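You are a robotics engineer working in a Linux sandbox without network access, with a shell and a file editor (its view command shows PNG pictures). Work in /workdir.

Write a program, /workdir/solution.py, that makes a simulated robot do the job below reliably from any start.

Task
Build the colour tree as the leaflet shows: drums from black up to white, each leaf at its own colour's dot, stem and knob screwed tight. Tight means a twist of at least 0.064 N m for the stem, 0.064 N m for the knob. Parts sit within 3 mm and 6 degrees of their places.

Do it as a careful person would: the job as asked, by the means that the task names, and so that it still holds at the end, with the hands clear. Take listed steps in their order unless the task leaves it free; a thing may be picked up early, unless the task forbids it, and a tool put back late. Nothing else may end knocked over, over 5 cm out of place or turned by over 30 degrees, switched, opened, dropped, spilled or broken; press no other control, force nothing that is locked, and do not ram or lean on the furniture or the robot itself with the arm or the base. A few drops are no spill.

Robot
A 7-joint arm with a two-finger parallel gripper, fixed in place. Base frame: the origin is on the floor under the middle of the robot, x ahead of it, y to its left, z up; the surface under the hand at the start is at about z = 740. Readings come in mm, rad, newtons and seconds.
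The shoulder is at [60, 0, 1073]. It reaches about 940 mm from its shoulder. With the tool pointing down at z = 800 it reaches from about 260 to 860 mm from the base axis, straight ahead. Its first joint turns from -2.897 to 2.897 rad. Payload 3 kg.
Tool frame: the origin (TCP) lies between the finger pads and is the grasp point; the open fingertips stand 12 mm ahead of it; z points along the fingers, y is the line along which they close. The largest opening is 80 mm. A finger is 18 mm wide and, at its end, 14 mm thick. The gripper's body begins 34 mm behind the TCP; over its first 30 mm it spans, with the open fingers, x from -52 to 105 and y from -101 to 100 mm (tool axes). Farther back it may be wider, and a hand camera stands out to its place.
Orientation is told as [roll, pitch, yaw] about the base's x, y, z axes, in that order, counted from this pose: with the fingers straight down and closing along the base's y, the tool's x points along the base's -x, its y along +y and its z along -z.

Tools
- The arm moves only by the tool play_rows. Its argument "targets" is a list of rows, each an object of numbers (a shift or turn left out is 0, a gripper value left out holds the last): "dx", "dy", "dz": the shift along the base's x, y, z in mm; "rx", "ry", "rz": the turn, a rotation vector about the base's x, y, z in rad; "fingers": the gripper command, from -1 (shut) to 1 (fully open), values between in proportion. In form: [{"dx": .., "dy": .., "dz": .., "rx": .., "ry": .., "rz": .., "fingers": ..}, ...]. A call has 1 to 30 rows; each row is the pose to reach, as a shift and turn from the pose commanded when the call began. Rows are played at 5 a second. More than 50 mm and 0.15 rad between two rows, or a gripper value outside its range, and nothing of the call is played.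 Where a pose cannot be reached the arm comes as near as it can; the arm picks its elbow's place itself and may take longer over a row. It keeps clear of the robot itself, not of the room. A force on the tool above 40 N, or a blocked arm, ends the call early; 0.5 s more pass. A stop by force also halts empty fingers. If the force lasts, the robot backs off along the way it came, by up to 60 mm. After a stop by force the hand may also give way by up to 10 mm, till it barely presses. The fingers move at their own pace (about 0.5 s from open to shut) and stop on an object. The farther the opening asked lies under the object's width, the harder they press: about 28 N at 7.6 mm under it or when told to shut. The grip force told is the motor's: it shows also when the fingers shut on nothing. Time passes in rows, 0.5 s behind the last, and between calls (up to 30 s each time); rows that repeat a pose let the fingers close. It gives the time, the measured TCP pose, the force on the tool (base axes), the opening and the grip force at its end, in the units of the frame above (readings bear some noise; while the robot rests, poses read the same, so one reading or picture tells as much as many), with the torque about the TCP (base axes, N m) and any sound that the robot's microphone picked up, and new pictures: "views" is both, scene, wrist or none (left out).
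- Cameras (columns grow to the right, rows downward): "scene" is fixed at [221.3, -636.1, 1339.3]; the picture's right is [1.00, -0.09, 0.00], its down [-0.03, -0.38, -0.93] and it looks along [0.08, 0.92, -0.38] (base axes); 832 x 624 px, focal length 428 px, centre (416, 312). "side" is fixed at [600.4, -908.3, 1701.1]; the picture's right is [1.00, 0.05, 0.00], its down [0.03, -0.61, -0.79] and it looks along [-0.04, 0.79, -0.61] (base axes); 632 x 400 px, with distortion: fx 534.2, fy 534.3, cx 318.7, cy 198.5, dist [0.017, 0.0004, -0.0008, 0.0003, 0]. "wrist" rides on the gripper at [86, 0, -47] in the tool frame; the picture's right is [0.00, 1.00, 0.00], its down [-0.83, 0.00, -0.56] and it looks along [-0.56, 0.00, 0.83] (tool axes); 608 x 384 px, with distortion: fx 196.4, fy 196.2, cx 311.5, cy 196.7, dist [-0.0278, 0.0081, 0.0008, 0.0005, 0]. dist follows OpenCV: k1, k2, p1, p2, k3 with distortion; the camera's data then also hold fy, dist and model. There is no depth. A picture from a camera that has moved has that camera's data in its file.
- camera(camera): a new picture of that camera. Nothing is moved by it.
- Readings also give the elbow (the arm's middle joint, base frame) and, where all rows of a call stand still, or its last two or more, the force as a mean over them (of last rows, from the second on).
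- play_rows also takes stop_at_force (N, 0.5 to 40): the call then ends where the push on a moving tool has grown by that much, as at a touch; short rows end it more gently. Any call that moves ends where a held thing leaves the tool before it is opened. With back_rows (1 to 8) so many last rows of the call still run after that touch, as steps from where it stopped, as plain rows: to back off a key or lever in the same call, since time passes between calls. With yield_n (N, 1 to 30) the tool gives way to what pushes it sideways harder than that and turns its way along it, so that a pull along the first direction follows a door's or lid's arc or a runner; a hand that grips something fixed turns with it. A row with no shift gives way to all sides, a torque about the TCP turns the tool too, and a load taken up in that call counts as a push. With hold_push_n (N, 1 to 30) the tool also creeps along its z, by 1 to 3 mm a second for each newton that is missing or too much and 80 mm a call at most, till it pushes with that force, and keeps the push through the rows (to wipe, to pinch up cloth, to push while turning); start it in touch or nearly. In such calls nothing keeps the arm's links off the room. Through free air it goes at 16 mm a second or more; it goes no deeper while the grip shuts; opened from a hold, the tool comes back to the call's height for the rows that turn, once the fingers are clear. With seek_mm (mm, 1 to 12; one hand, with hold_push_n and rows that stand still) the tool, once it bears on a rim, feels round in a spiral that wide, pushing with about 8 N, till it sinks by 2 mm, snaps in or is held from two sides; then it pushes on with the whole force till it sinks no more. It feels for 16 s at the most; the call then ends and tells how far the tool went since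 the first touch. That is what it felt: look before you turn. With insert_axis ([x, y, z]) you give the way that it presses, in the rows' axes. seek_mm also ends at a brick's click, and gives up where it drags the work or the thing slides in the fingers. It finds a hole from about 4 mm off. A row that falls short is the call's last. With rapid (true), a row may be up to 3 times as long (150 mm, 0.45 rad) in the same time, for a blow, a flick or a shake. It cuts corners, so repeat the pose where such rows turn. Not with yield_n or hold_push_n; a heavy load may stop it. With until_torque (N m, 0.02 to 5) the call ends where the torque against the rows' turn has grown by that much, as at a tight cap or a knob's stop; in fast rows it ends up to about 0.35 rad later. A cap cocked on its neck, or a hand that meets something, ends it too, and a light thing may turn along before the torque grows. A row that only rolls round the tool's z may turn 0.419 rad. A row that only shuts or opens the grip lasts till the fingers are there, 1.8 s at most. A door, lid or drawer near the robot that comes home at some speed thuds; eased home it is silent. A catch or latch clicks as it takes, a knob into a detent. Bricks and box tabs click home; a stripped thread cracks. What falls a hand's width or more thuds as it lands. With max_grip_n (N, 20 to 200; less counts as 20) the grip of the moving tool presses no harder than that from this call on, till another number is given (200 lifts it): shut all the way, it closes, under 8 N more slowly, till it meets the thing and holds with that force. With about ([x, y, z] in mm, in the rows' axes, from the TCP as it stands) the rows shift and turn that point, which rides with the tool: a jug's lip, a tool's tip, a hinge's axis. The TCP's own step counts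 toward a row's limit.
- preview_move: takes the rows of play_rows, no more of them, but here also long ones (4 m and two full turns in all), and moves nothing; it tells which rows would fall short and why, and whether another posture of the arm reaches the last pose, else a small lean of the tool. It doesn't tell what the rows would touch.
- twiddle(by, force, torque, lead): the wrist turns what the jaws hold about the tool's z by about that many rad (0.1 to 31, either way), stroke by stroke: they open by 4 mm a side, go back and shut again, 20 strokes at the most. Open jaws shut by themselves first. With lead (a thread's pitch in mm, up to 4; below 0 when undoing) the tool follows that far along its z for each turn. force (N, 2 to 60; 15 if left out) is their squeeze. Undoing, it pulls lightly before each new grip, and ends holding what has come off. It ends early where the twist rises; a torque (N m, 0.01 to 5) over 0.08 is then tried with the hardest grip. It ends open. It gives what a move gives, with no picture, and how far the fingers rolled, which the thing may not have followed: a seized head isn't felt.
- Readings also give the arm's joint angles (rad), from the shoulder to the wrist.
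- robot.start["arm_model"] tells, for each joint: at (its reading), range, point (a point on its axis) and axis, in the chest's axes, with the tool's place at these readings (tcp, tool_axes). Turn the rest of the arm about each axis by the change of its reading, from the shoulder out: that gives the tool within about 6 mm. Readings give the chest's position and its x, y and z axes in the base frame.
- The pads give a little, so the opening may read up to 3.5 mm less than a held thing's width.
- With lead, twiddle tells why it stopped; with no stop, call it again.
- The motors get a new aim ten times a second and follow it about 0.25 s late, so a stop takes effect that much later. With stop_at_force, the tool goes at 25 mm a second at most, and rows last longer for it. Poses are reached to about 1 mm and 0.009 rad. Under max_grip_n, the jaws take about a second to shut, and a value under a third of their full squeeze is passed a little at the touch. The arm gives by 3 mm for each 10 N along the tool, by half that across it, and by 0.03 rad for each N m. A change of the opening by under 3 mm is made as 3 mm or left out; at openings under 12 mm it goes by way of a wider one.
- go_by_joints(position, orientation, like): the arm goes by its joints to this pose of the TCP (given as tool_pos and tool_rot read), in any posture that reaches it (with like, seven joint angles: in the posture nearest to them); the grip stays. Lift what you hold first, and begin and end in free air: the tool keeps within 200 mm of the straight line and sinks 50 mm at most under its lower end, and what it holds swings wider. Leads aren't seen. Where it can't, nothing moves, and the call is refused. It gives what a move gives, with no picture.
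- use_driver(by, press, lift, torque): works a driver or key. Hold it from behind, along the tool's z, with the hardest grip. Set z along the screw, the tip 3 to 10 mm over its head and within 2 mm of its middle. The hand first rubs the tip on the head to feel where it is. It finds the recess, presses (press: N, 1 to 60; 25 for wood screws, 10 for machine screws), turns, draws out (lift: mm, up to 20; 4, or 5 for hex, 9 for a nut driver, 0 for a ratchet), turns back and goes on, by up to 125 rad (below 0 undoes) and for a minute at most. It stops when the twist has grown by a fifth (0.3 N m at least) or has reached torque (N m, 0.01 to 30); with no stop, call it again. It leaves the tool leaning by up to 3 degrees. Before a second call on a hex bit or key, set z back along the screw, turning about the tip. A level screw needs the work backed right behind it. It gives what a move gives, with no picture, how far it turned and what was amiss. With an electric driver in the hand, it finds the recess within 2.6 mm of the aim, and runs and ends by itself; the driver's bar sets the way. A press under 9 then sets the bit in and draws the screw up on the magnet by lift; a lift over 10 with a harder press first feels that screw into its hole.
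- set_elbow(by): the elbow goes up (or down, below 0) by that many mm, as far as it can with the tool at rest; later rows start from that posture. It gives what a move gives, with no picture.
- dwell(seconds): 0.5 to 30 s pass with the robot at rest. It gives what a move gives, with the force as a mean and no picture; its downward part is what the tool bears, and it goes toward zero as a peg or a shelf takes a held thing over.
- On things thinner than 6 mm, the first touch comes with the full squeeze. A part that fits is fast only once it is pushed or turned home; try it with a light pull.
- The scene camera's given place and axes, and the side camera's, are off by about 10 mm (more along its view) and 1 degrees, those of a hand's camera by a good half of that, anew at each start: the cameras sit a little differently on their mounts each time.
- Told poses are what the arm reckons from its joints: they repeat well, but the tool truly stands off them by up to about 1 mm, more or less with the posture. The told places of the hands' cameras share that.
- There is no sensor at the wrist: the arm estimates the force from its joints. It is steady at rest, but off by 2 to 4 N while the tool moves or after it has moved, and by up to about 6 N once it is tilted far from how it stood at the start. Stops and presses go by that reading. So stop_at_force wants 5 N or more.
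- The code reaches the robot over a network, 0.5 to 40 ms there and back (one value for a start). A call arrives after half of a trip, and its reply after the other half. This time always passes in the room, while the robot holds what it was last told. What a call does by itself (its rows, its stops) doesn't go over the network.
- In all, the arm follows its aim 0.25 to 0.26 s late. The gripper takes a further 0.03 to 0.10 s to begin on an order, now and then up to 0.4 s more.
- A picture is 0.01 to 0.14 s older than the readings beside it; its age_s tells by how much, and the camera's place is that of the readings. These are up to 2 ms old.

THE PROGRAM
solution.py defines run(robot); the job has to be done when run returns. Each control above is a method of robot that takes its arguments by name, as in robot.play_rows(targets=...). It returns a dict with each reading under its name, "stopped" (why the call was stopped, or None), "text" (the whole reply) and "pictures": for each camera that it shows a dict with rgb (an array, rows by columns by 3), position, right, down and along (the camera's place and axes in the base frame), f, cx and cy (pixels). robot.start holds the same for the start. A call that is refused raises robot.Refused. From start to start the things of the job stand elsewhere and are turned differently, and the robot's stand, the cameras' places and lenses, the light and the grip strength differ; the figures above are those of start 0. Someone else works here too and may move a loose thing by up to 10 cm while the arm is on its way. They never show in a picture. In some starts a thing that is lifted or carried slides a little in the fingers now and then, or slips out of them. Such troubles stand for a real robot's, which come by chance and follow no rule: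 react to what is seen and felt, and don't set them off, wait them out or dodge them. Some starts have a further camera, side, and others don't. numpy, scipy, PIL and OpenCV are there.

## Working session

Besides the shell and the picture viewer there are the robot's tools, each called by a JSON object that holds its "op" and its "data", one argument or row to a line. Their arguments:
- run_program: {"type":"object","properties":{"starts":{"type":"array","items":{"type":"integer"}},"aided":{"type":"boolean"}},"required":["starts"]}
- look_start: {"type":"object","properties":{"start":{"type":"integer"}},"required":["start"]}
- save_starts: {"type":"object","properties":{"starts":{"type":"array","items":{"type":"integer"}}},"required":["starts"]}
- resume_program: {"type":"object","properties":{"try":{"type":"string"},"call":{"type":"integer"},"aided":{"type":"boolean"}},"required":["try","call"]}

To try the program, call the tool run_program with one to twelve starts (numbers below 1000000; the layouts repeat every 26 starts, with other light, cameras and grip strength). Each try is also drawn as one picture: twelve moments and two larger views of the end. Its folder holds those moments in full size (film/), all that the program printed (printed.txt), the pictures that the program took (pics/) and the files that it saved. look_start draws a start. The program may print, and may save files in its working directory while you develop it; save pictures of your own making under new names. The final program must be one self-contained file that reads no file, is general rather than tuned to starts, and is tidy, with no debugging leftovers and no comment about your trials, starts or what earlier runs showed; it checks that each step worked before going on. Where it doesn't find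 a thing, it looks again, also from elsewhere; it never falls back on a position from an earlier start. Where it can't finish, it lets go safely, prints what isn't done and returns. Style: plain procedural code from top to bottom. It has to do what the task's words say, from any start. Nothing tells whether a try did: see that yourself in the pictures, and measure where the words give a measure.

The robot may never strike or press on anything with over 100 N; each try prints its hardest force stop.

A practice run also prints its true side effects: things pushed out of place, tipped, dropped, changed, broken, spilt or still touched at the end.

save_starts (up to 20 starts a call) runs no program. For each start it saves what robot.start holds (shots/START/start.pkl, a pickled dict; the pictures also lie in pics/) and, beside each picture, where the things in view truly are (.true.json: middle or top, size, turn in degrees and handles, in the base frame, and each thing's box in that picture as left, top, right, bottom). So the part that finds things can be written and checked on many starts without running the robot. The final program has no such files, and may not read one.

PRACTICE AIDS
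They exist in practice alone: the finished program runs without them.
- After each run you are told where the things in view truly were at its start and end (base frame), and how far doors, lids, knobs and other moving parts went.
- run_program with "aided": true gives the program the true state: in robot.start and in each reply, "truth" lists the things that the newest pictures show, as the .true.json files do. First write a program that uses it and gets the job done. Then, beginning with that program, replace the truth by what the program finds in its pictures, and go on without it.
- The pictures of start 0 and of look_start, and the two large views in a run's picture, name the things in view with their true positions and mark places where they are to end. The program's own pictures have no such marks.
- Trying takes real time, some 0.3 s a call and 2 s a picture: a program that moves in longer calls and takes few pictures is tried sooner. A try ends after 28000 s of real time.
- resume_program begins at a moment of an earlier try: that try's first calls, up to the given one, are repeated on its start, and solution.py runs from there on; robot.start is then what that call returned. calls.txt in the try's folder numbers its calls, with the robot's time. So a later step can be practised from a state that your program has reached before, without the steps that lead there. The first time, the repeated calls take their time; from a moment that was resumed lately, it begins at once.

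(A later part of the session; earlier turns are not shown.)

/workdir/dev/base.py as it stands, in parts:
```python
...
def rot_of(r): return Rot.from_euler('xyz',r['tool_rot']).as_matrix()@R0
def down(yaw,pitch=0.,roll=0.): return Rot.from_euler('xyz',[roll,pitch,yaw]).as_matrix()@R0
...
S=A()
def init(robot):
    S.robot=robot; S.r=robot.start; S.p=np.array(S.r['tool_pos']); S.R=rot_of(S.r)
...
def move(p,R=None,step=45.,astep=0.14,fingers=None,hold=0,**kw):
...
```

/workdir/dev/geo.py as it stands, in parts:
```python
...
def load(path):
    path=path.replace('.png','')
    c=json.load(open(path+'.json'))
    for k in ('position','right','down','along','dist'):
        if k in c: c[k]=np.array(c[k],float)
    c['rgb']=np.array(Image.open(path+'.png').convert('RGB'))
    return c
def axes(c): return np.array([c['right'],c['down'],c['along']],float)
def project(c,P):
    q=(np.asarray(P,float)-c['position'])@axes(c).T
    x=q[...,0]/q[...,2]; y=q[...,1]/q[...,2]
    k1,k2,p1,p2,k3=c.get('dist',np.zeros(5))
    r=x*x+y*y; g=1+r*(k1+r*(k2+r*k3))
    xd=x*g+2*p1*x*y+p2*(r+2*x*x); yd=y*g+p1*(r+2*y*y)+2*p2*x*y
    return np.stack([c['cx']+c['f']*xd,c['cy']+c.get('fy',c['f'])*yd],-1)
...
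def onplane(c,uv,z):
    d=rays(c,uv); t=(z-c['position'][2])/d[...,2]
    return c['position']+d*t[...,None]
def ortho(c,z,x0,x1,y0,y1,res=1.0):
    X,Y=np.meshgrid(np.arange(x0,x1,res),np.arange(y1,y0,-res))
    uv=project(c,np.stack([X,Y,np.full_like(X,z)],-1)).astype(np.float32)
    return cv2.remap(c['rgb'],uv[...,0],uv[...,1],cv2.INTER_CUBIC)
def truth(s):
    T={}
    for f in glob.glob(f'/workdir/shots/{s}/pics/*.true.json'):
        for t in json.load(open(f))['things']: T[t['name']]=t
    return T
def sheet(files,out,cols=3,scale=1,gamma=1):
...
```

View /workdir/v/a.png

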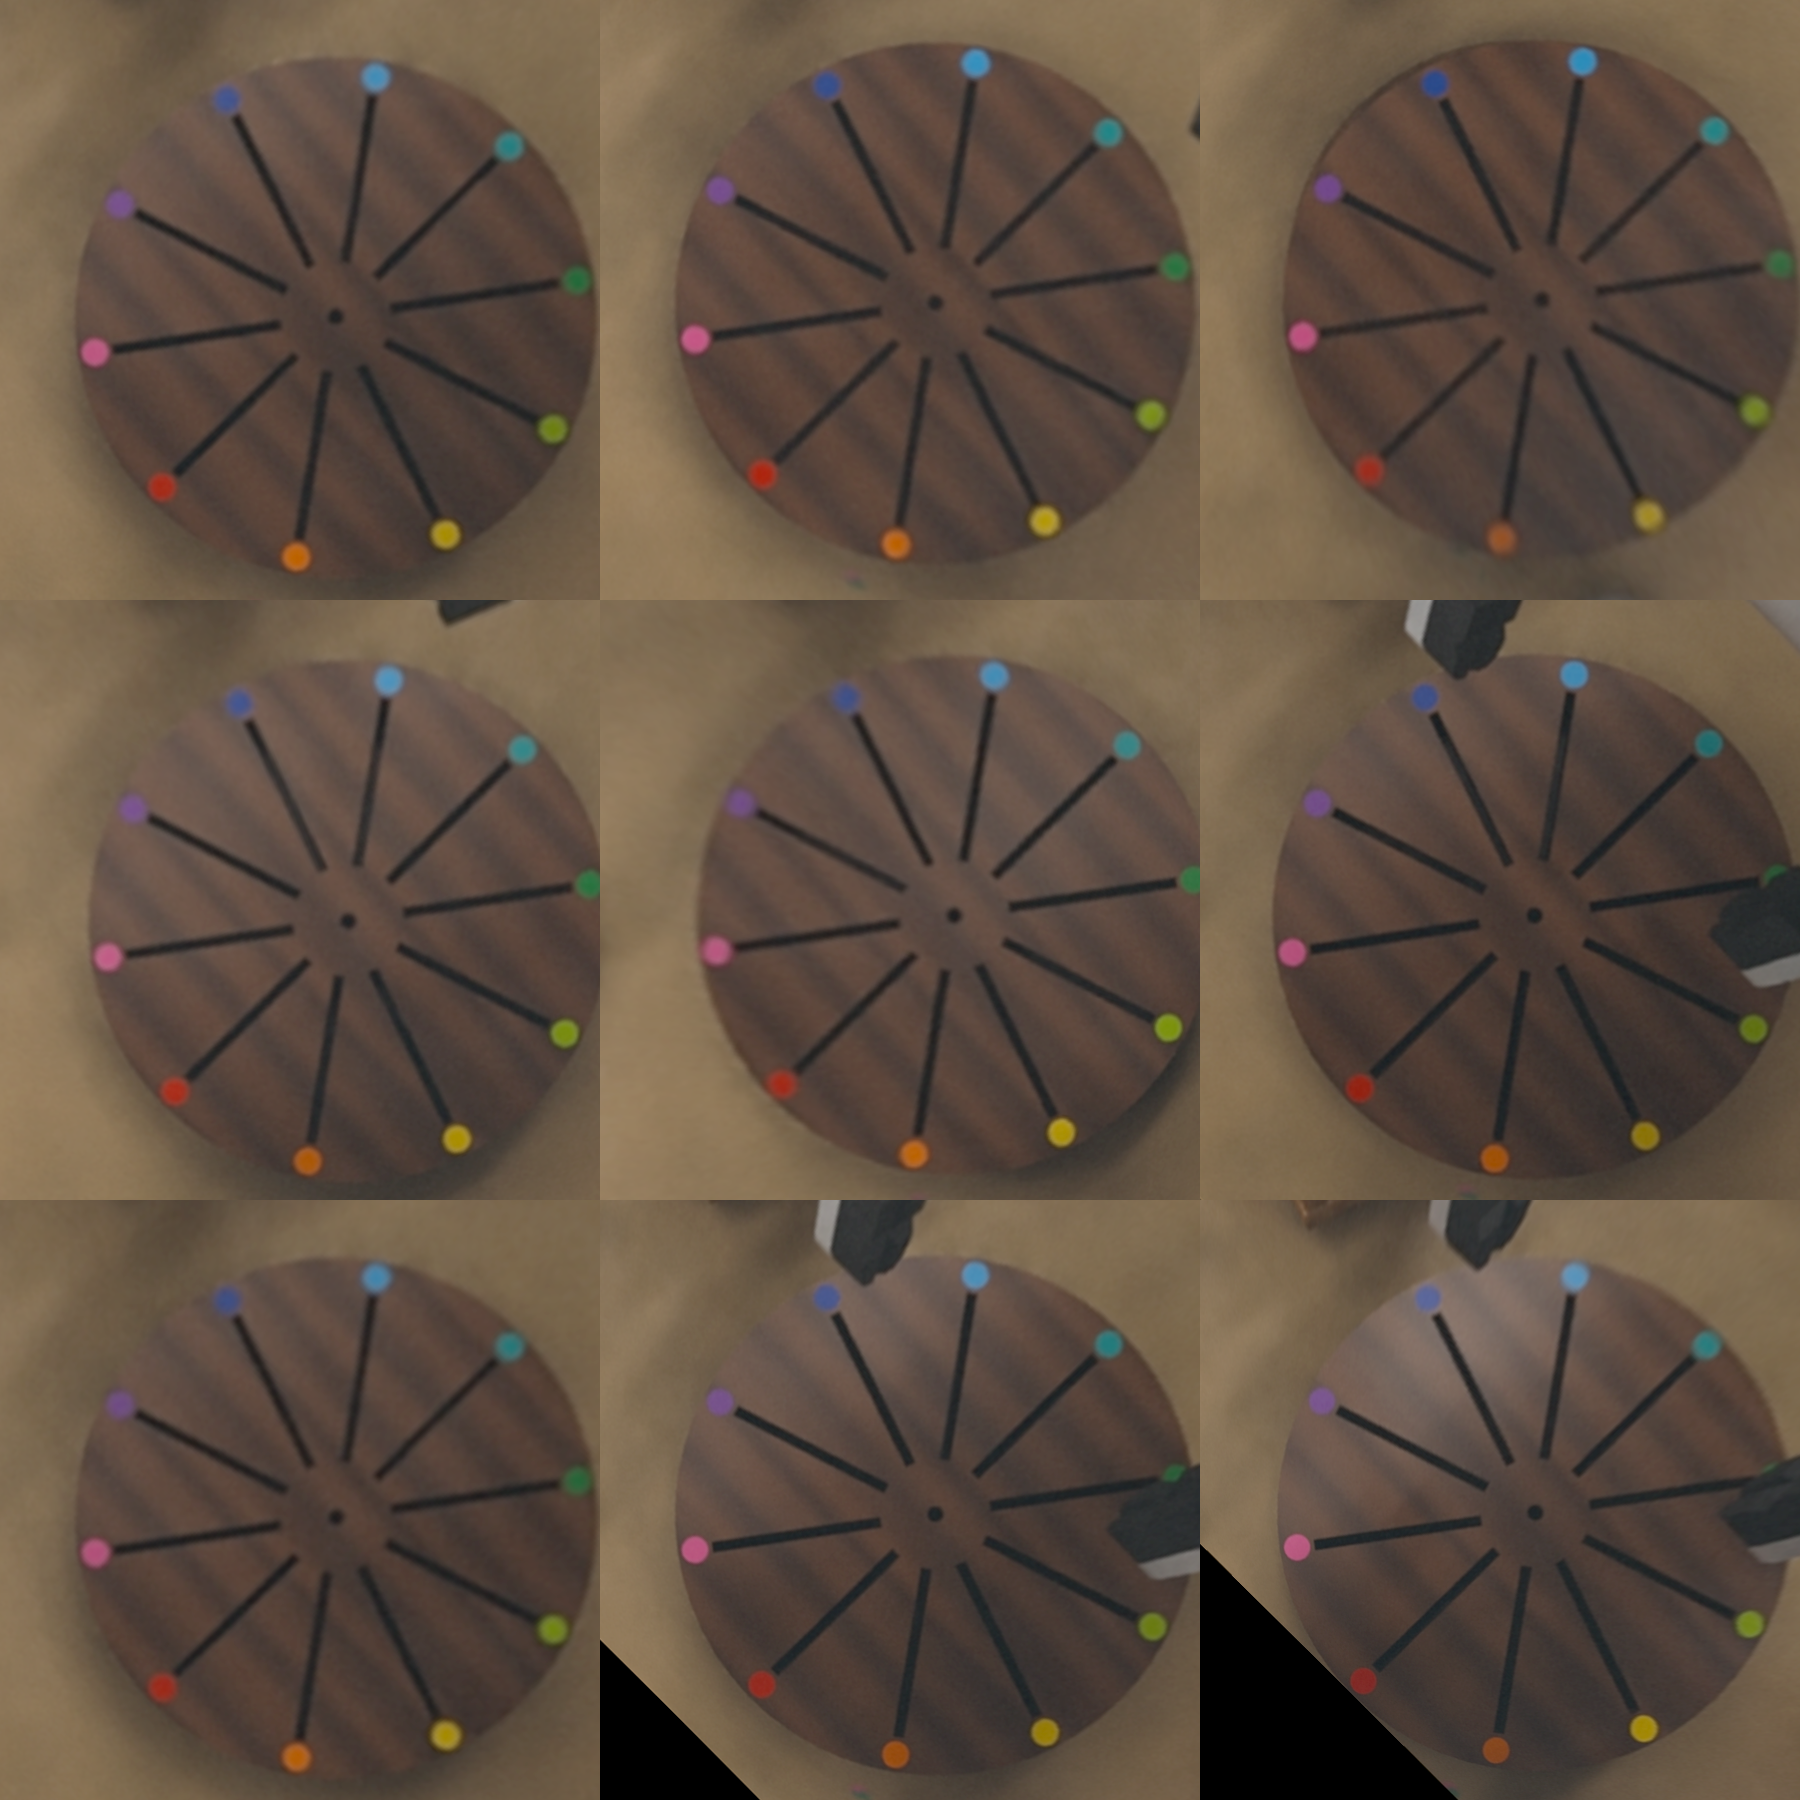

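```bash
cd /workdir; cat > dev/cal1.py <<'EOF'
import sys; sys.path.insert(0,'dev')
from geo import *
from scipy.optimize import least_squares
from scipy.spatial.transform import Rotation as Rot
ids=(10,11,12,14,16,17)
C=[load(f'runs/005_start0/pics/{n:03d}_wrist') for n in ids]+[load(f'runs/004_start0/pics/{n:03d}_wrist') for n in (7,8,10)]
def fix(c,x):
    c=dict(c); A=axes(c); c['position']=c['position']+x[:3]@A
    A=Rot.from_rotvec(x[3:6]).as_matrix().T@A
    c['right'],c['down'],c['along']=A
    if len(x)>6:
        c['f']=c['f']*(1+x[6]); c['fy']=c['fy']*(1+x[6]); c['cx']+=x[7]; c['cy']+=x[8]
    return c
def spot(c,p,r,dark=False):
    res=0.25; p=np.array(p,float)
    for it in range(4):
        im=ortho(c,p[2],p[0]-10,p[0]+10.01,p[1]-10.01,p[1]+10,res).astype(float)
        X,Y=np.meshgrid(np.arange(-10,10.01,res),np.arange(10,-10.01,-res)); d=np.hypot(X,Y)
        inner=np.median(im[d<r*0.6],0); outer=np.median(im[(d>r+1.2)&(d<r+2.5)],0)
        if dark: w=(im-outer)@(inner-outer)/((inner-outer)@(inner-outer))
        else:
            dist=np.linalg.norm(im-inner,axis=2)/np.linalg.norm(inner-outer); w=1-dist
        w=np.clip((w-0.35)/0.3,0,1)*(d<r+1.5+2*(it==0))
        p[:2]+=[(w*X).sum()/w.sum(),(w*Y).sum()/w.sum()]
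    return project(c,p),np.sqrt(w.sum()*res*res/np.pi),inner
obs=[]
for i,c in enumerate(C):
    cen=np.array([557,273.,760]) if i in (3,4) else np.array([554.5,276.,760])
    if i==0 or i==6: cen[1]=271.5
    if i in(3,): cen[:2]=[559,270]
    if i in(4,): cen[:2]=[561.5,272]
    if i in(5,7,8): cen[:2]=[554,272]
    if i in(1,2): cen[:2]=[555,277]
    uv,r,_=spot(c,cen,3,True); obs.append((i,-1,uv)); cen=onplane(c,uv,760)
    rr=[r]
    for k in range(10):
        if i in(5,7,8) and k==0: continue
        a=np.radians(8.5+36*k); uv,r,col=spot(c,cen+[97*np.cos(a),97*np.sin(a),0],5.5); obs.append((i,k,uv)); rr.append(r)
        if i==1: print(k,col)
    print(np.round(rr,1))
def res(x):
    out=[]
    cs=[fix(c,x[6:]) for c in C]
    for i,k,uv in obs:
        a=x[3]+np.radians(36*k); p=x[:3]+(0 if k<0 else np.array([x[4]*np.cos(a),x[4]*np.sin(a),x[5]]))
        out.append(project(cs[i],p)-uv)
    return np.ravel(out)
for n in (6,9):
    s=least_squares(res,np.r_[556,274,760,0.15,97,0,np.zeros(n)],loss='soft_l1',f_scale=0.3)
    print(np.round(s.x,4),np.sqrt(np.mean(s.fun**2)))
    e=s.fun.reshape(-1,2)
    for i in range(len(C)): 
        m=np.array([o[0]==i for o in obs]); print(i,np.round(e[m].mean(0),2),np.round(e[m].std(0),2))
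    print(np.round(np.sqrt(np.diag(np.linalg.inv(s.jac.T@s.jac)))*0.2,4))
    if n==6: np.save('dev/cal_s0.npy',s.x[6:])
EOF
python3 dev/cal1.py
```

```text
[3.  4.8 5.2 5.2 5.  5.1 5.3 5.2 5.3 5.4 5.3]
0 [25. 81. 37.]
1 [ 21. 100. 101.]
2 [ 32. 113. 165.]
3 [ 30.  48. 107.]
4 [ 85.  48. 109.]
5 [175.  56. 100.]
6 [144.  18.   6.]
7 [162.  67.   6.]
8 [154. 123.  11.]
9 [ 91. 111.  16.]
[3.  4.8 5.1 5.2 5.1 5.1 5.3 5.1 5.2 5.4 5.2]
[3.  5.  5.  5.3 5.  5.2 5.3 5.  5.1 5.2 5.1]
[3.  5.  5.1 5.2 4.8 5.  5.2 5.1 5.2 5.3 5.2]
[2.9 5.  5.1 5.2 5.  4.9 5.2 5.  5.2 5.3 5.2]
[3.2 5.2 5.3 5.1 5.2 5.3 5.2 5.3 5.4 5.3]
[2.9 4.9 5.1 5.1 4.9 5.1 5.3 5.2 5.2 5.4 5.3]
[3.1 5.1 5.2 5.  5.1 5.2 5.2 5.3 5.3 5.3]
[3.1 5.1 5.1 4.9 5.1 5.2 5.2 5.2 5.3 5.2]
[ 5.582144e+02  2.744945e+02  7.630585e+02  1.601000e-01  9.780480e+01
  4.715000e-01 -3.473400e+00  4.262500e+00 -2.914900e+00 -4.800000e-03
  1.120000e-02 -9.200000e-03] 0.09789720135488673
0 [0.02 0.1 ] [0.05 0.07]
1 [-0.02  0.08] [0.1  0.07]
2 [ 0.   -0.11] [0.07 0.07]
3 [-0.   -0.02] [0.07 0.07]
4 [0.02 0.03] [0.06 0.09]
5 [-0.01 -0.03] [0.09 0.11]
6 [-0.02  0.04] [0.05 0.08]
7 [ 0.09 -0.08] [0.09 0.07]
8 [-0.05  0.03] [0.14 0.09]
[0.0318 0.0407 0.2146 0.0016 0.0982 0.1854 0.1038 0.1246 0.1822 0.0004
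 0.0005 0.0016]
[ 5.582489e+02  2.744416e+02  7.631395e+02  1.584000e-01  9.800460e+01
  4.315000e-01 -3.490200e+00  4.225000e+00 -2.823100e+00 -1.800000e-03
  9.600000e-03 -7.400000e-03 -2.400000e-03 -3.473000e-01 -6.823000e-01] 0.08636830523206904
0 [0.01 0.08] [0.05 0.06]
1 [-0.04  0.07] [0.09 0.06]
2 [-0.01 -0.13] [0.06 0.06]
3 [ 0.   -0.04] [0.08 0.05]
4 [0.04 0.01] [0.07 0.1 ]
5 [ 0.   -0.01] [0.06 0.07]
6 [-0.04  0.  ] [0.06 0.07]
7 [ 0.1  -0.05] [0.06 0.06]
8 [-0.05  0.05] [0.08 0.06]
[0.0782 0.0467 0.2306 0.0019 0.3812 0.1867 0.1025 0.1362 0.2156 0.0018
 0.0011 0.0019 0.0037 0.2066 0.3657]
```

```bash
cd /workdir; cat >> dev/geo.py <<'EOF'
from scipy.spatial.transform import Rotation as Rot
def fix(c,x):
    c=dict(c); A=axes(c); c['position']=c['position']+x[:3]@A
    A=Rot.from_rotvec(x[3:6]).as_matrix().T@A
    c['right'],c['down'],c['along']=A
    return c
def plane(c,o,u,v,ur,vr,res):
    U,V=np.meshgrid(np.arange(ur[0],ur[1],res),np.arange(vr[1],vr[0],-res))
    uv=project(c,np.array(o,float)+U[...,None]*np.array(u)+V[...,None]*np.array(v)).astype(np.float32)
    return cv2.remap(c['rgb'],uv[...,0],uv[...,1],cv2.INTER_CUBIC)
def grid(im,ur,vr,res,du=10,dv=10,g=0.6):
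    im=(255*(im/255.)**g).astype(np.uint8)
    for u in np.arange(np.ceil(ur[0]/du)*du,ur[1],du):
        x=int(round((u-ur[0])/res)); im[::6,x:x+1]=(255,255,255); cv2.putText(im,str(int(u)),(x-6,10),0,0.3,(255,255,0))
    for v in np.arange(np.ceil(vr[0]/dv)*dv,vr[1],dv):
        y=int(round((vr[1]-v)/res)); im[y:y+1,::6]=(255,255,255); cv2.putText(im,str(int(v)),(0,y),0,0.3,(255,255,0))
    return im
EOF
cat > dev/m1.py <<'EOF'
import sys; sys.path.insert(0,'dev')
from geo import *
x=np.load('dev/cal_s0.npy'); T=truth(0)
def L(n,r='005'): return fix(load(f'runs/{r}_start0/pics/{n:03d}_wrist'),x)
ims=[]
for name,n in [('lime',20),('light blue',21),('pink',23),('orange',24),('green',25),('purple',28),('red',29),('teal',31),('yellow',32),('dark blue',33)]:
    t=T[name+' colour leaf']; a=np.radians(t['yaw']); u=np.array([np.cos(a),np.sin(a),0]); nrm=np.array([-u[1],u[0],0]); c=L(n)
    o=np.array(t['centre']); o[2]=0; o=o-u*t['size'][0]/2; o+=nrm*2*np.sign((c['position']-o)@nrm)
    ims.append(grid(plane(c,o,u,[0,0,1],(-15,100),(735,890),0.3),(-15,100),(735,890),0.3,17,12))
sheet(ims,'v/a.png',5)
ims=[]
c=L(49); 
EOF
python3 dev/m1.py
```

```text
(no output)
```

View /workdir/v/a.png

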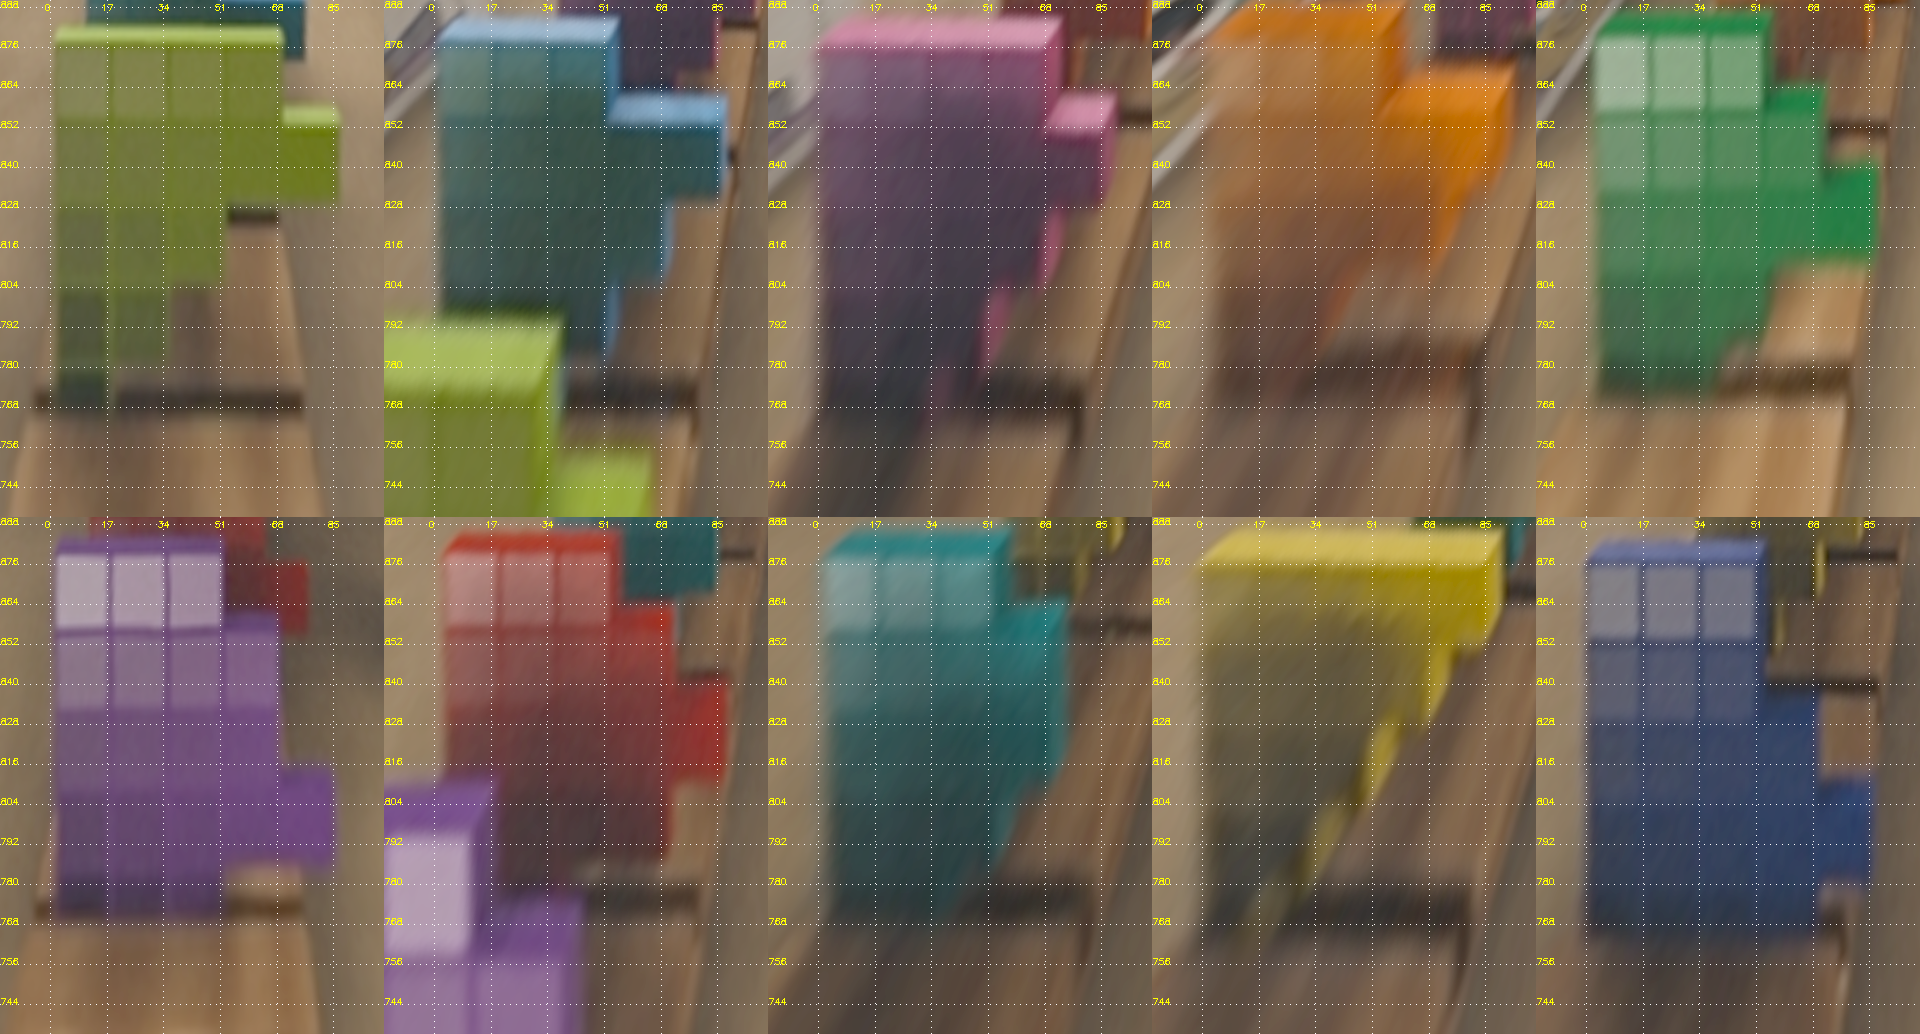

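```bash
cd /workdir; cat > dev/m2.py <<'EOF'
import sys; sys.path.insert(0,'dev')
from geo import *
x=np.load('dev/cal_s0.npy'); T=truth(0)
def L(n,r='005'): return fix(load(f'runs/{r}_start0/pics/{n:03d}_wrist'),x)
def top(c,p,z,r=40,res=0.2): return grid(plane(c,[p[0],p[1],z],[1,0,0],[0,1,0],(-r,r),(-r,r),res),(-r,r),(-r,r),res)
def side(c,p,ur,vr,res):
    d=np.array(p[:2])-c['position'][:2]; d/=np.linalg.norm(d)
    return grid(plane(c,[p[0],p[1],0],[d[1],-d[0],0],[0,0,1],ur,vr,res),ur,vr,res)
ims=[top(L(n,r),(340,455),760) for n,r in((48,'005'),(19,'004'),(20,'004'),(7,'004'))]
ims+=[top(L(38),(705,-58),760),top(L(36),(705,-58),760),top(L(40),(930,-105),743),top(L(40),(930,-105),754)]
ims+=[top(L(14,'004'),(708,22),764),top(L(8,'004'),(604,108),764),top(L(20,'004'),(214,369),764),top(L(7,'004'),(358,266),764)]
sheet(ims,'v/a.png',4)
EOF
python3 dev/m2.py
```

```text
(no output)
```

View /workdir/v/a.png

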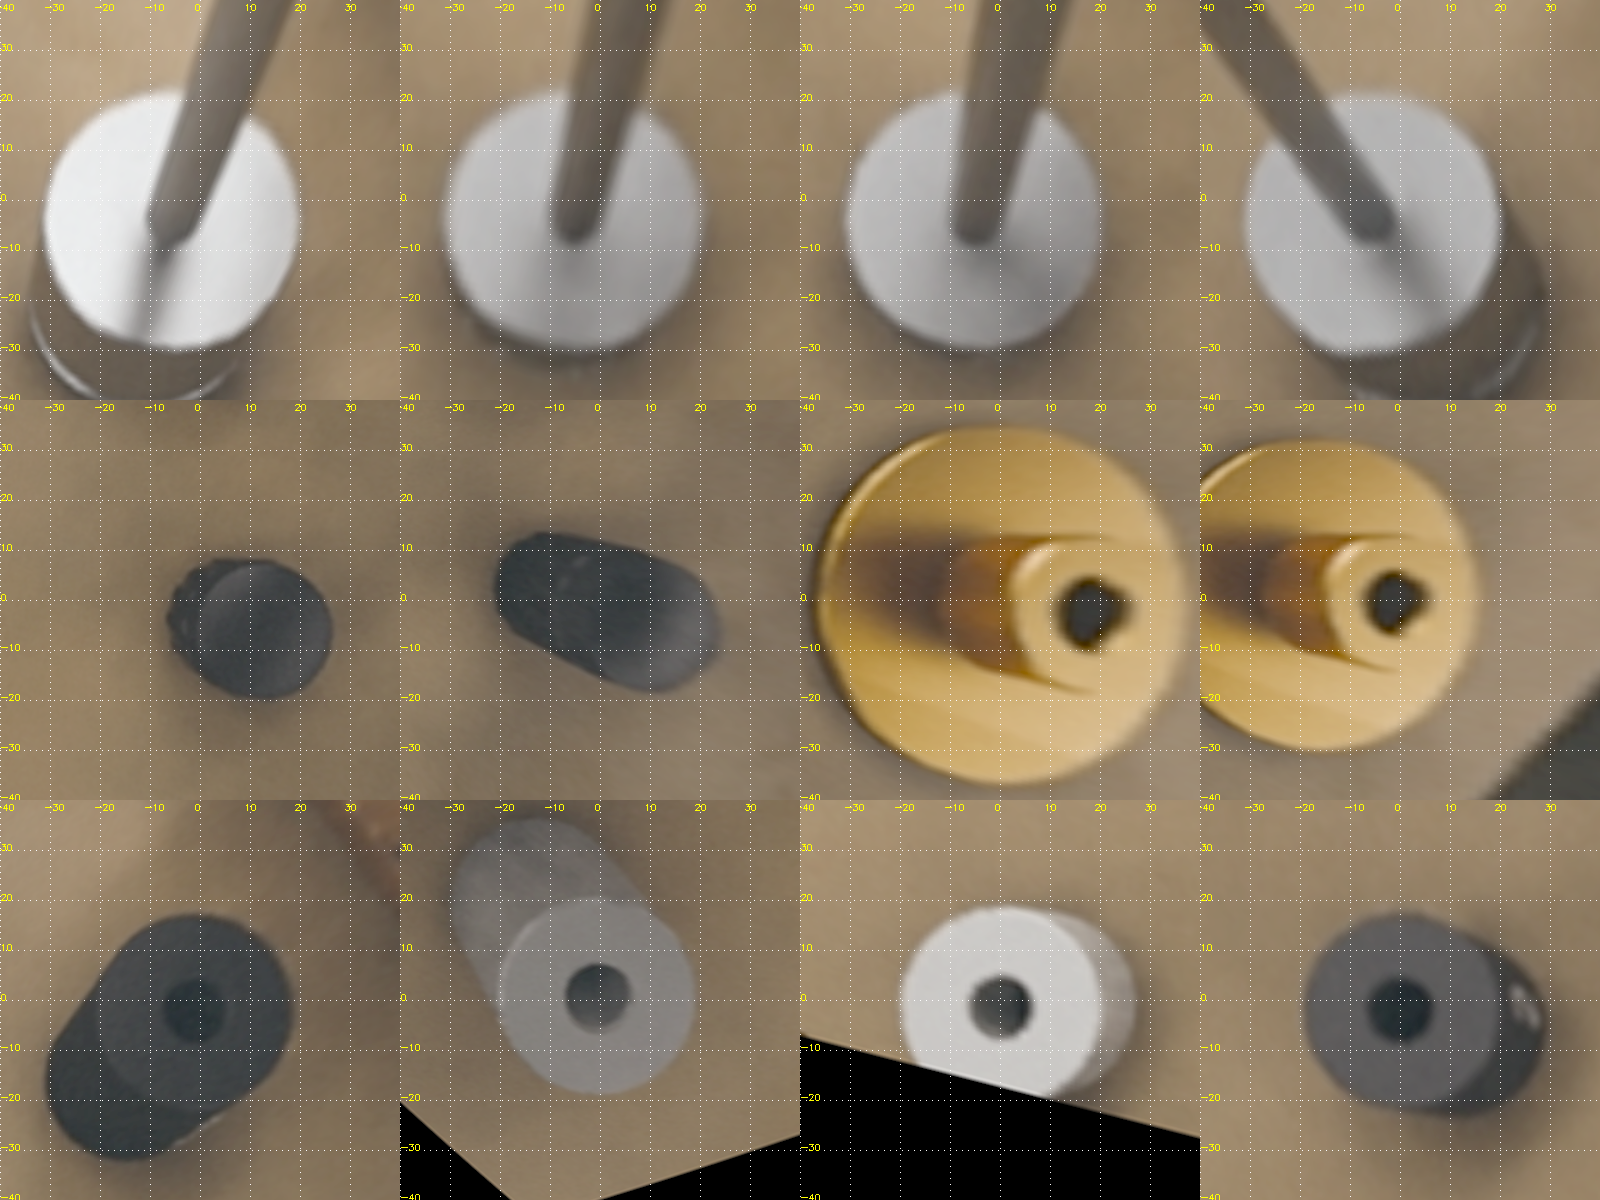

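```bash
cd /workdir; cat >> dev/m2.py <<'EOF'
ims=[side(L(49),(334.5,451),(-30,30),(735,915),0.2),side(L(48),(334.5,451),(-30,30),(735,915),0.2),side(L(20,'004'),(334.5,451),(-30,30),(735,915),0.2)]
a=np.vstack([side(L(36),(715,-62.5),(-30,30),(725,785),0.2),side(L(38),(715,-62.5),(-30,30),(725,785),0.2),side(L(14,'004'),(715,-62.5),(-30,30),(725,785),0.2)])
ims.append(a)
ims.append(np.vstack([side(L(40),(930,-105),(-30,30),(725,785),0.2),top(L(38),(705,-58),756,30),top(L(36),(705,-58),756,30)]))
sheet(ims,'v/a.png',5)
for n,r in ((36,'005'),(38,'005'),(14,'004'),(12,'004')): print(L(n,r)['position'])
EOF
python3 dev/m2.py
```

```text
[617.00576321 -26.45208447 823.24862884]
[668.61365022 -48.63922629 858.85253484]
[626.19739745 -59.77701294 870.80028898]
[555.794943   -60.27669947 974.40077108]
```

View /workdir/v/a.png

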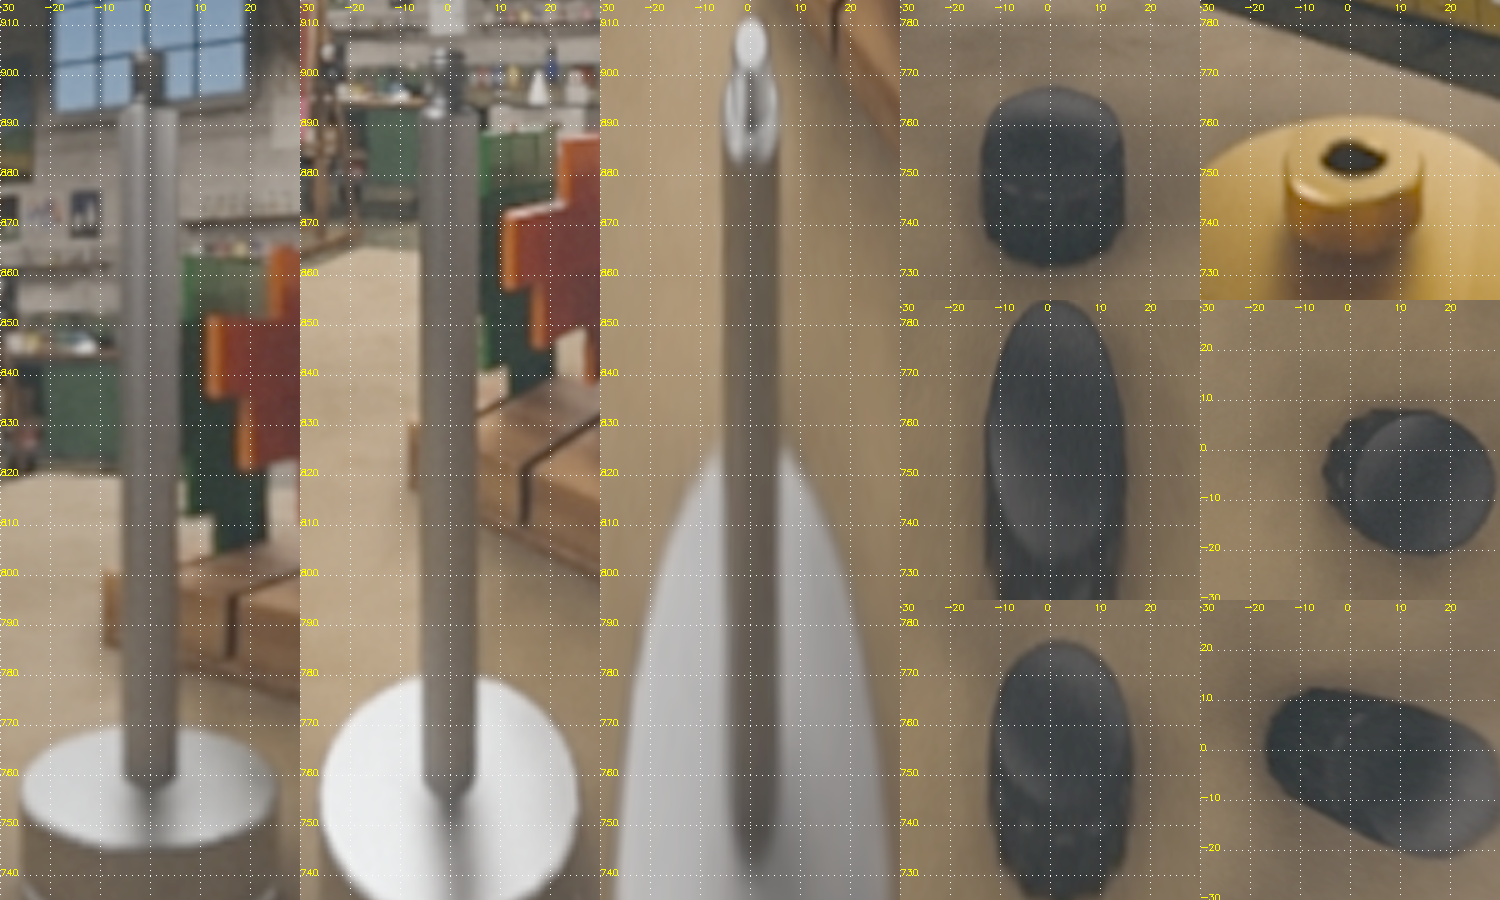

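```bash
cd /workdir; cat >> dev/base.py <<'EOF'
def grip(w,**kw):
    S.r=S.robot.play_rows(targets=[{'fingers':float(np.clip(w/40.-1,-1,1))}]*2,**kw); print('grip',w,S.r['opening'],S.r['grip_force'],S.r['ft_force'],S.r['tool_pos'],S.r['time_s']); return S.r
def sync(r):
    S.r=r; S.p=np.array(r['tool_pos']); S.R=rot_of(r)
def short(tag,r):
    t=[l for l in r['text'].split('\n') if not l.startswith(('chest','elbow','joint','pictures'))]
    print(tag,'|','; '.join(t))
np.set_printoptions(suppress=True)
EOF
cat > dev/e3.py <<'EOF'
def run(robot):
    init(robot)
    st=np.array([334.7,451.2]); B=np.array([558.2,274.5])
    R=down(0.8)
    move([*st,960],R,fingers=-0.2)
    move([*st,884],R,hold=2,views='wrist')
    short('g',grip(0,views='wrist'))
    move([*st,890],R,hold=2)
    short('l',move([*st,930],R,hold=2,views='both'))
    move([*st,1030],R)
    move([*B,1030],R)
    move([*B,915],R,hold=2,views='both')
    short('t',move([*B,885],R,step=4,stop_at_force=6,views='wrist'))
    r=robot.play_rows(targets=[{}]*3,hold_push_n=8,seek_mm=3,views='wrist'); short('seek',r); sync(r)
    for i in range(3):
        r=robot.twiddle(by=31,force=20,torque=0.1,lead=1.0); short('tw',r); sync(r)
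        robot.camera(camera='wrist')
EOF
cat dev/base.py dev/e3.py > solution.py
```

```text
(no output)
```

{"op": "run_program", "data": {
  "starts": [0],
  "aided": true
}}

```text
start 0: the program ran to its end; ended at 138 s after 16 calls; force stops 0; side effects: none; picture: runs/006_start0/film.png
truly, at the start (base frame, mm): red colour leaf middle [773.0, 121.0, 813.0], turned -143.0 degrees; orange colour leaf middle [426.0, 558.0, 813.0], turned -152.0 degrees; yellow colour leaf middle [819.0, 60.0, 813.0], turned -143.0 degrees; lime colour leaf middle [480.0, 458.0, 813.0], turned -152.0 degrees; green colour leaf middle [408.0, 592.0, 813.0], turned -152.0 degrees; teal colour leaf middle [803.0, 95.0, 813.0], turned -143.0 degrees; light blue colour leaf middle [462.0, 491.0, 813.0], turned -152.0 degrees; dark blue colour leaf middle [842.0, 30.0, 813.0], turned -143.0 degrees; purple colour leaf middle [750.0, 151.0, 813.0], turned -143.0 degrees; pink colour leaf middle [444.0, 525.0, 813.0], turned -152.0 degrees; black drum middle [708.0, 22.0, 752.0], turned 30.0 degrees; dark grey drum middle [358.0, 266.0, 752.0], turned 98.0 degrees; mid grey drum middle [198.0, 544.0, 752.0], turned 73.0 degrees; pale grey drum middle [604.0, 108.0, 752.0], turned -38.0 degrees; white drum middle [214.0, 369.0, 752.0], turned -86.0 degrees; crown disc middle [930.0, -105.0, 747.0], turned 153.0 degrees
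truly, at the end (base frame, mm): red colour leaf middle [773.0, 121.0, 813.0], turned -143.0 degrees; orange colour leaf middle [426.0, 558.0, 813.0], turned -152.0 degrees; yellow colour leaf middle [819.0, 60.0, 813.0], turned -143.0 degrees; lime colour leaf middle [480.0, 458.0, 813.0], turned -152.0 degrees; green colour leaf middle [408.0, 592.0, 813.0], turned -152.0 degrees; teal colour leaf middle [803.0, 95.0, 813.0], turned -143.0 degrees; light blue colour leaf middle [462.0, 491.0, 813.0], turned -152.0 degrees; dark blue colour leaf middle [842.0, 30.0, 813.0], turned -143.0 degrees; purple colour leaf middle [750.0, 151.0, 813.0], turned -143.0 degrees; pink colour leaf middle [444.0, 525.0, 813.0], turned -152.0 degrees; black drum middle [708.0, 22.0, 752.0], turned 30.0 degrees; dark grey drum middle [358.0, 266.0, 752.0], turned 98.0 degrees; mid grey drum middle [198.0, 544.0, 752.0], turned 73.0 degrees; pale grey drum middle [604.0, 108.0, 752.0], turned -38.0 degrees; white drum middle [214.0, 369.0, 752.0], turned -86.0 degrees; crown disc middle [930.0, -105.0, 747.0], turned 153.0 degrees
-0.21, -1.19]; wrist_torque: [0.02, -0.12, -0.11]; opening: 11.4; grip_force: 28.0
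move [ 334.7  451.2 1030. ] err [-0.3 -0.3  0.1] [0. 0. 0.] F [0.1, 0.1, -2.8] [0.06, 0.06, -0.07] op 11.4 27.6 q [0.754, -0.014, 0.269, 2.196, 0.003, 0.96, 0.222] None t 9.3
move [ 558.2  274.5 1030. ] err [ 0.1 -0.3  0. ] [0. 0. 0.] F [-1.7, 0.4, -0.4] [-0.09, -0.1, -0.06] op 11.4 27.9 q [0.476, 0.103, 0.026, 2.049, -0.003, 0.99, -0.295] None t 11.3
move [558.2 274.5 915. ] err [-0.2  0.2  0.1] [0. 0. 0.] F [0.8, 0.3, -1.6] [0.04, 0.16, 0.02] op 11.4 28.0 q [0.525, 0.272, -0.021, 2.145, 0.009, 0.723, -0.3] None t 12.8
move [558.2 274.5 885. ] err [-0.5  0.1  7.1] [0. 0. 0.] F [-0.3, -0.3, -1.3] [0.19, 0.08, 0.11] op 11.4 27.9 q [0.522, 0.314, -0.017, 2.154, 0.009, 0.672, -0.3] stopped in row 8: the force on the tool changed by as much as was asked; the commanded pose now lies on the row's line, as far along as the tool got t 15.0
t | time_s: 15.0; tool_pos: [557.7, 274.6, 892.1]; tool_rot: [0.0, 0.0, 0.8]; ft_force: [-0.3, -0.3, -1.3]; wrist_torque: [0.19, 0.08, 0.11]; opening: 11.4; grip_force: 27.9; stopped in row 8: the force on the tool changed by as much as was asked; the commanded pose now lies on the row's line, as far along as the tool got
seek | time_s: 25.1; tool_pos: [557.6, 277.7, 892.4]; tool_rot: [0.0, 0.0, 0.803]; ft_force: [-4.0, -1.5, -1.3]; mean force: [-0.87, 0.67, 6.32]; wrist_torque: [0.13, -0.15, -0.06]; opening: 11.4; grip_force: 28.2; the tool went since the first touch: [-0.1, 3.1, 0.0]; stopped in row 3: it sank and bears again, or is held from two sides; the commanded pose is now the measured one
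tw | time_s: 86.6; tool_pos: [558.4, 280.0, 889.3]; tool_rot: [-0.003, -0.002, -1.831]; ft_force: [0.4, 2.1, -1.8]; mean force: [0.28, 1.74, -1.63]; wrist_torque: [-0.14, 0.08, 0.01]; opening: 19.8; grip_force: 0.0; fingers rolled: 18.326; strokes: 7
tw | time_s: 127.5; tool_pos: [558.5, 280.4, 888.5]; tool_rot: [0.0, 0.004, 0.846]; ft_force: [0.3, 1.4, -2.1]; mean force: [0.2, 1.47, -2.06]; wrist_torque: [-0.09, 0.06, -0.03]; opening: 19.8; grip_force: 0.0; fingers rolled: 6.353; strokes: 5; stopped: the twist at the wrist rose to the torque asked for
tw | time_s: 138.2; tool_pos: [558.4, 280.2, 888.5]; tool_rot: [0.0, 0.004, 0.782]; ft_force: [0.9, 0.7, -0.5]; mean force: [0.91, 0.6, -0.54]; wrist_torque: [0.03, 0.17, -0.03]; opening: 19.8; grip_force: 0.0; fingers rolled: 0.035; strokes: 2; stopped: the twist at the wrist rose to the torque asked for
```

```bash
cd /workdir; cat runs/006*/printed.txt; ls runs/006*/pics/*.png | xargs -n1 basename | tr '\n' ' '
```

```text
move [334.7 451.2 960. ] err [ 0.9 -0.6  0.2] [ 0.003  0.004 -0.002] F [-1.0, -0.6, -1.7] [0.0, -0.06, -0.05] op 32.3 0.0 q [0.773, 0.093, 0.248, 2.269, -0.026, 0.784, 0.241] None t 2.6
move [334.7 451.2 884. ] err [-0.3 -0.5  0.1] [ 0.003  0.004 -0.002] F [-0.4, -0.7, -0.9] [0.16, 0.07, -0.06] op 32.3 0.2 q [0.782, 0.243, 0.237, 2.304, -0.093, 0.602, 0.29] None t 4.7
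grip 0 11.4 28.0 [-0.5, -0.7, -1.5] [334.6, 451.2, 884.4] 5.8
g | time_s: 5.8; tool_pos: [334.6, 451.2, 884.4]; tool_rot: [0.005, 0.0, 0.798]; ft_force: [-0.5, -0.7, -1.5]; mean force: [-0.4, -0.74, -1.3]; wrist_torque: [0.19, 0.03, -0.04]; opening: 11.4; grip_force: 28.0
move [334.7 451.2 890. ] err [-0.2  0.   0. ] [ 0.003  0.004 -0.002] F [-0.6, -0.2, -3.8] [0.09, -0.01, -0.07] op 11.4 28.3 q [0.78, 0.232, 0.239, 2.3, -0.087, 0.616, 0.286] None t 7.0
move [334.7 451.2 930. ] err [-0.5  0.   0.1] [0. 0. 0.] F [-1.8, -0.1, -1.7] [0.02, -0.12, -0.11] op 11.4 28.0 q [0.77, 0.148, 0.255, 2.286, -0.058, 0.712, 0.267] None t 8.1
l | time_s: 8.1; tool_pos: [334.2, 451.2, 930.1]; tool_rot: [0.0, 0.0, 0.8]; ft_force: [-1.8, -0.1, -1.7]; mean force: [-1.72, -0.21, -1.19]; wrist_torque: [0.02, -0.12, -0.11]; opening: 11.4; grip_force: 28.0
move [ 334.7  451.2 1030. ] err [-0.3 -0.3  0.1] [0. 0. 0.] F [0.1, 0.1, -2.8] [0.06, 0.06, -0.07] op 11.4 27.6 q [0.754, -0.014, 0.269, 2.196, 0.003, 0.96, 0.222] None t 9.3
move [ 558.2  274.5 1030. ] err [ 0.1 -0.3  0. ] [0. 0. 0.] F [-1.7, 0.4, -0.4] [-0.09, -0.1, -0.06] op 11.4 27.9 q [0.476, 0.103, 0.026, 2.049, -0.003, 0.99, -0.295] None t 11.3
move [558.2 274.5 915. ] err [-0.2  0.2  0.1] [0. 0. 0.] F [0.8, 0.3, -1.6] [0.04, 0.16, 0.02] op 11.4 28.0 q [0.525, 0.272, -0.021, 2.145, 0.009, 0.723, -0.3] None t 12.8
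move [558.2 274.5 885. ] err [-0.5  0.1  7.1] [0. 0. 0.] F [-0.3, -0.3, -1.3] [0.19, 0.08, 0.11] op 11.4 27.9 q [0.522, 0.314, -0.017, 2.154, 0.009, 0.672, -0.3] stopped in row 8: the force on the tool changed by as much as was asked; the commanded pose now lies on the row's line, as far along as the tool got t 15.0
t | time_s: 15.0; tool_pos: [557.7, 274.6, 892.1]; tool_rot: [0.0, 0.0, 0.8]; ft_force: [-0.3, -0.3, -1.3]; wrist_torque: [0.19, 0.08, 0.11]; opening: 11.4; grip_force: 27.9; stopped in row 8: the force on the tool changed by as much as was asked; the commanded pose now lies on the row's line, as far along as the tool got
seek | time_s: 25.1; tool_pos: [557.6, 277.7, 892.4]; tool_rot: [0.0, 0.0, 0.803]; ft_force: [-4.0, -1.5, -1.3]; mean force: [-0.87, 0.67, 6.32]; wrist_torque: [0.13, -0.15, -0.06]; opening: 11.4; grip_force: 28.2; the tool went since the first touch: [-0.1, 3.1, 0.0]; stopped in row 3: it sank and bears again, or is held from two sides; the commanded pose is now the measured one
tw | time_s: 86.6; tool_pos: [558.4, 280.0, 889.3]; tool_rot: [-0.003, -0.002, -1.831]; ft_force: [0.4, 2.1, -1.8]; mean force: [0.28, 1.74, -1.63]; wrist_torque: [-0.14, 0.08, 0.01]; opening: 19.8; grip_force: 0.0; fingers rolled: 18.326; strokes: 7
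tw | time_s: 127.5; tool_pos: [558.5, 280.4, 888.5]; tool_rot: [0.0, 0.004, 0.846]; ft_force: [0.3, 1.4, -2.1]; mean force: [0.2, 1.47, -2.06]; wrist_torque: [-0.09, 0.06, -0.03]; opening: 19.8; grip_force: 0.0; fingers rolled: 6.353; strokes: 5; stopped: the twist at the wrist rose to the torque asked for
tw | time_s: 138.2; tool_pos: [558.4, 280.2, 888.5]; tool_rot: [0.0, 0.004, 0.782]; ft_force: [0.9, 0.7, -0.5]; mean force: [0.91, 0.6, -0.54]; wrist_torque: [0.03, 0.17, -0.03]; opening: 19.8; grip_force: 0.0; fingers rolled: 0.035; strokes: 2; stopped: the twist at the wrist rose to the torque asked for
000_scene.png 000_side.png 000_wrist.png 002_wrist.png 003_wrist.png 006_scene.png 006_wrist.png 009_scene.png 009_wrist.png 010_wrist.png 011_wrist.png 015_wrist.png 018_wrist.png 021_wrist.png 
```

```bash
cd /workdir; python3 -c "
import sys; sys.path.insert(0,'dev')
from geo import *
def L(n): return np.array(Image.open(f'runs/006_start0/pics/{n:03d}_wrist.png').convert('RGB'))[100:340,210:430].copy()
sheet([L(n) for n in (2,3,6,9,10,11,15,21)],'v/a.png',4,2.2,0.6)
x=np.load('dev/cal_s0.npy')
sheet([grid(plane(fix(load(f'runs/006_start0/pics/{n:03d}_wrist'),x),[558.2,274.5,763],[1,0,0],[0,1,0],(-110,110),(-110,110),0.4),(-110,110),(-110,110),0.4,20,20) for n in (9,10,11,15,18,21)],'v/b.png',3)
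"
```

```text
(no output)
```

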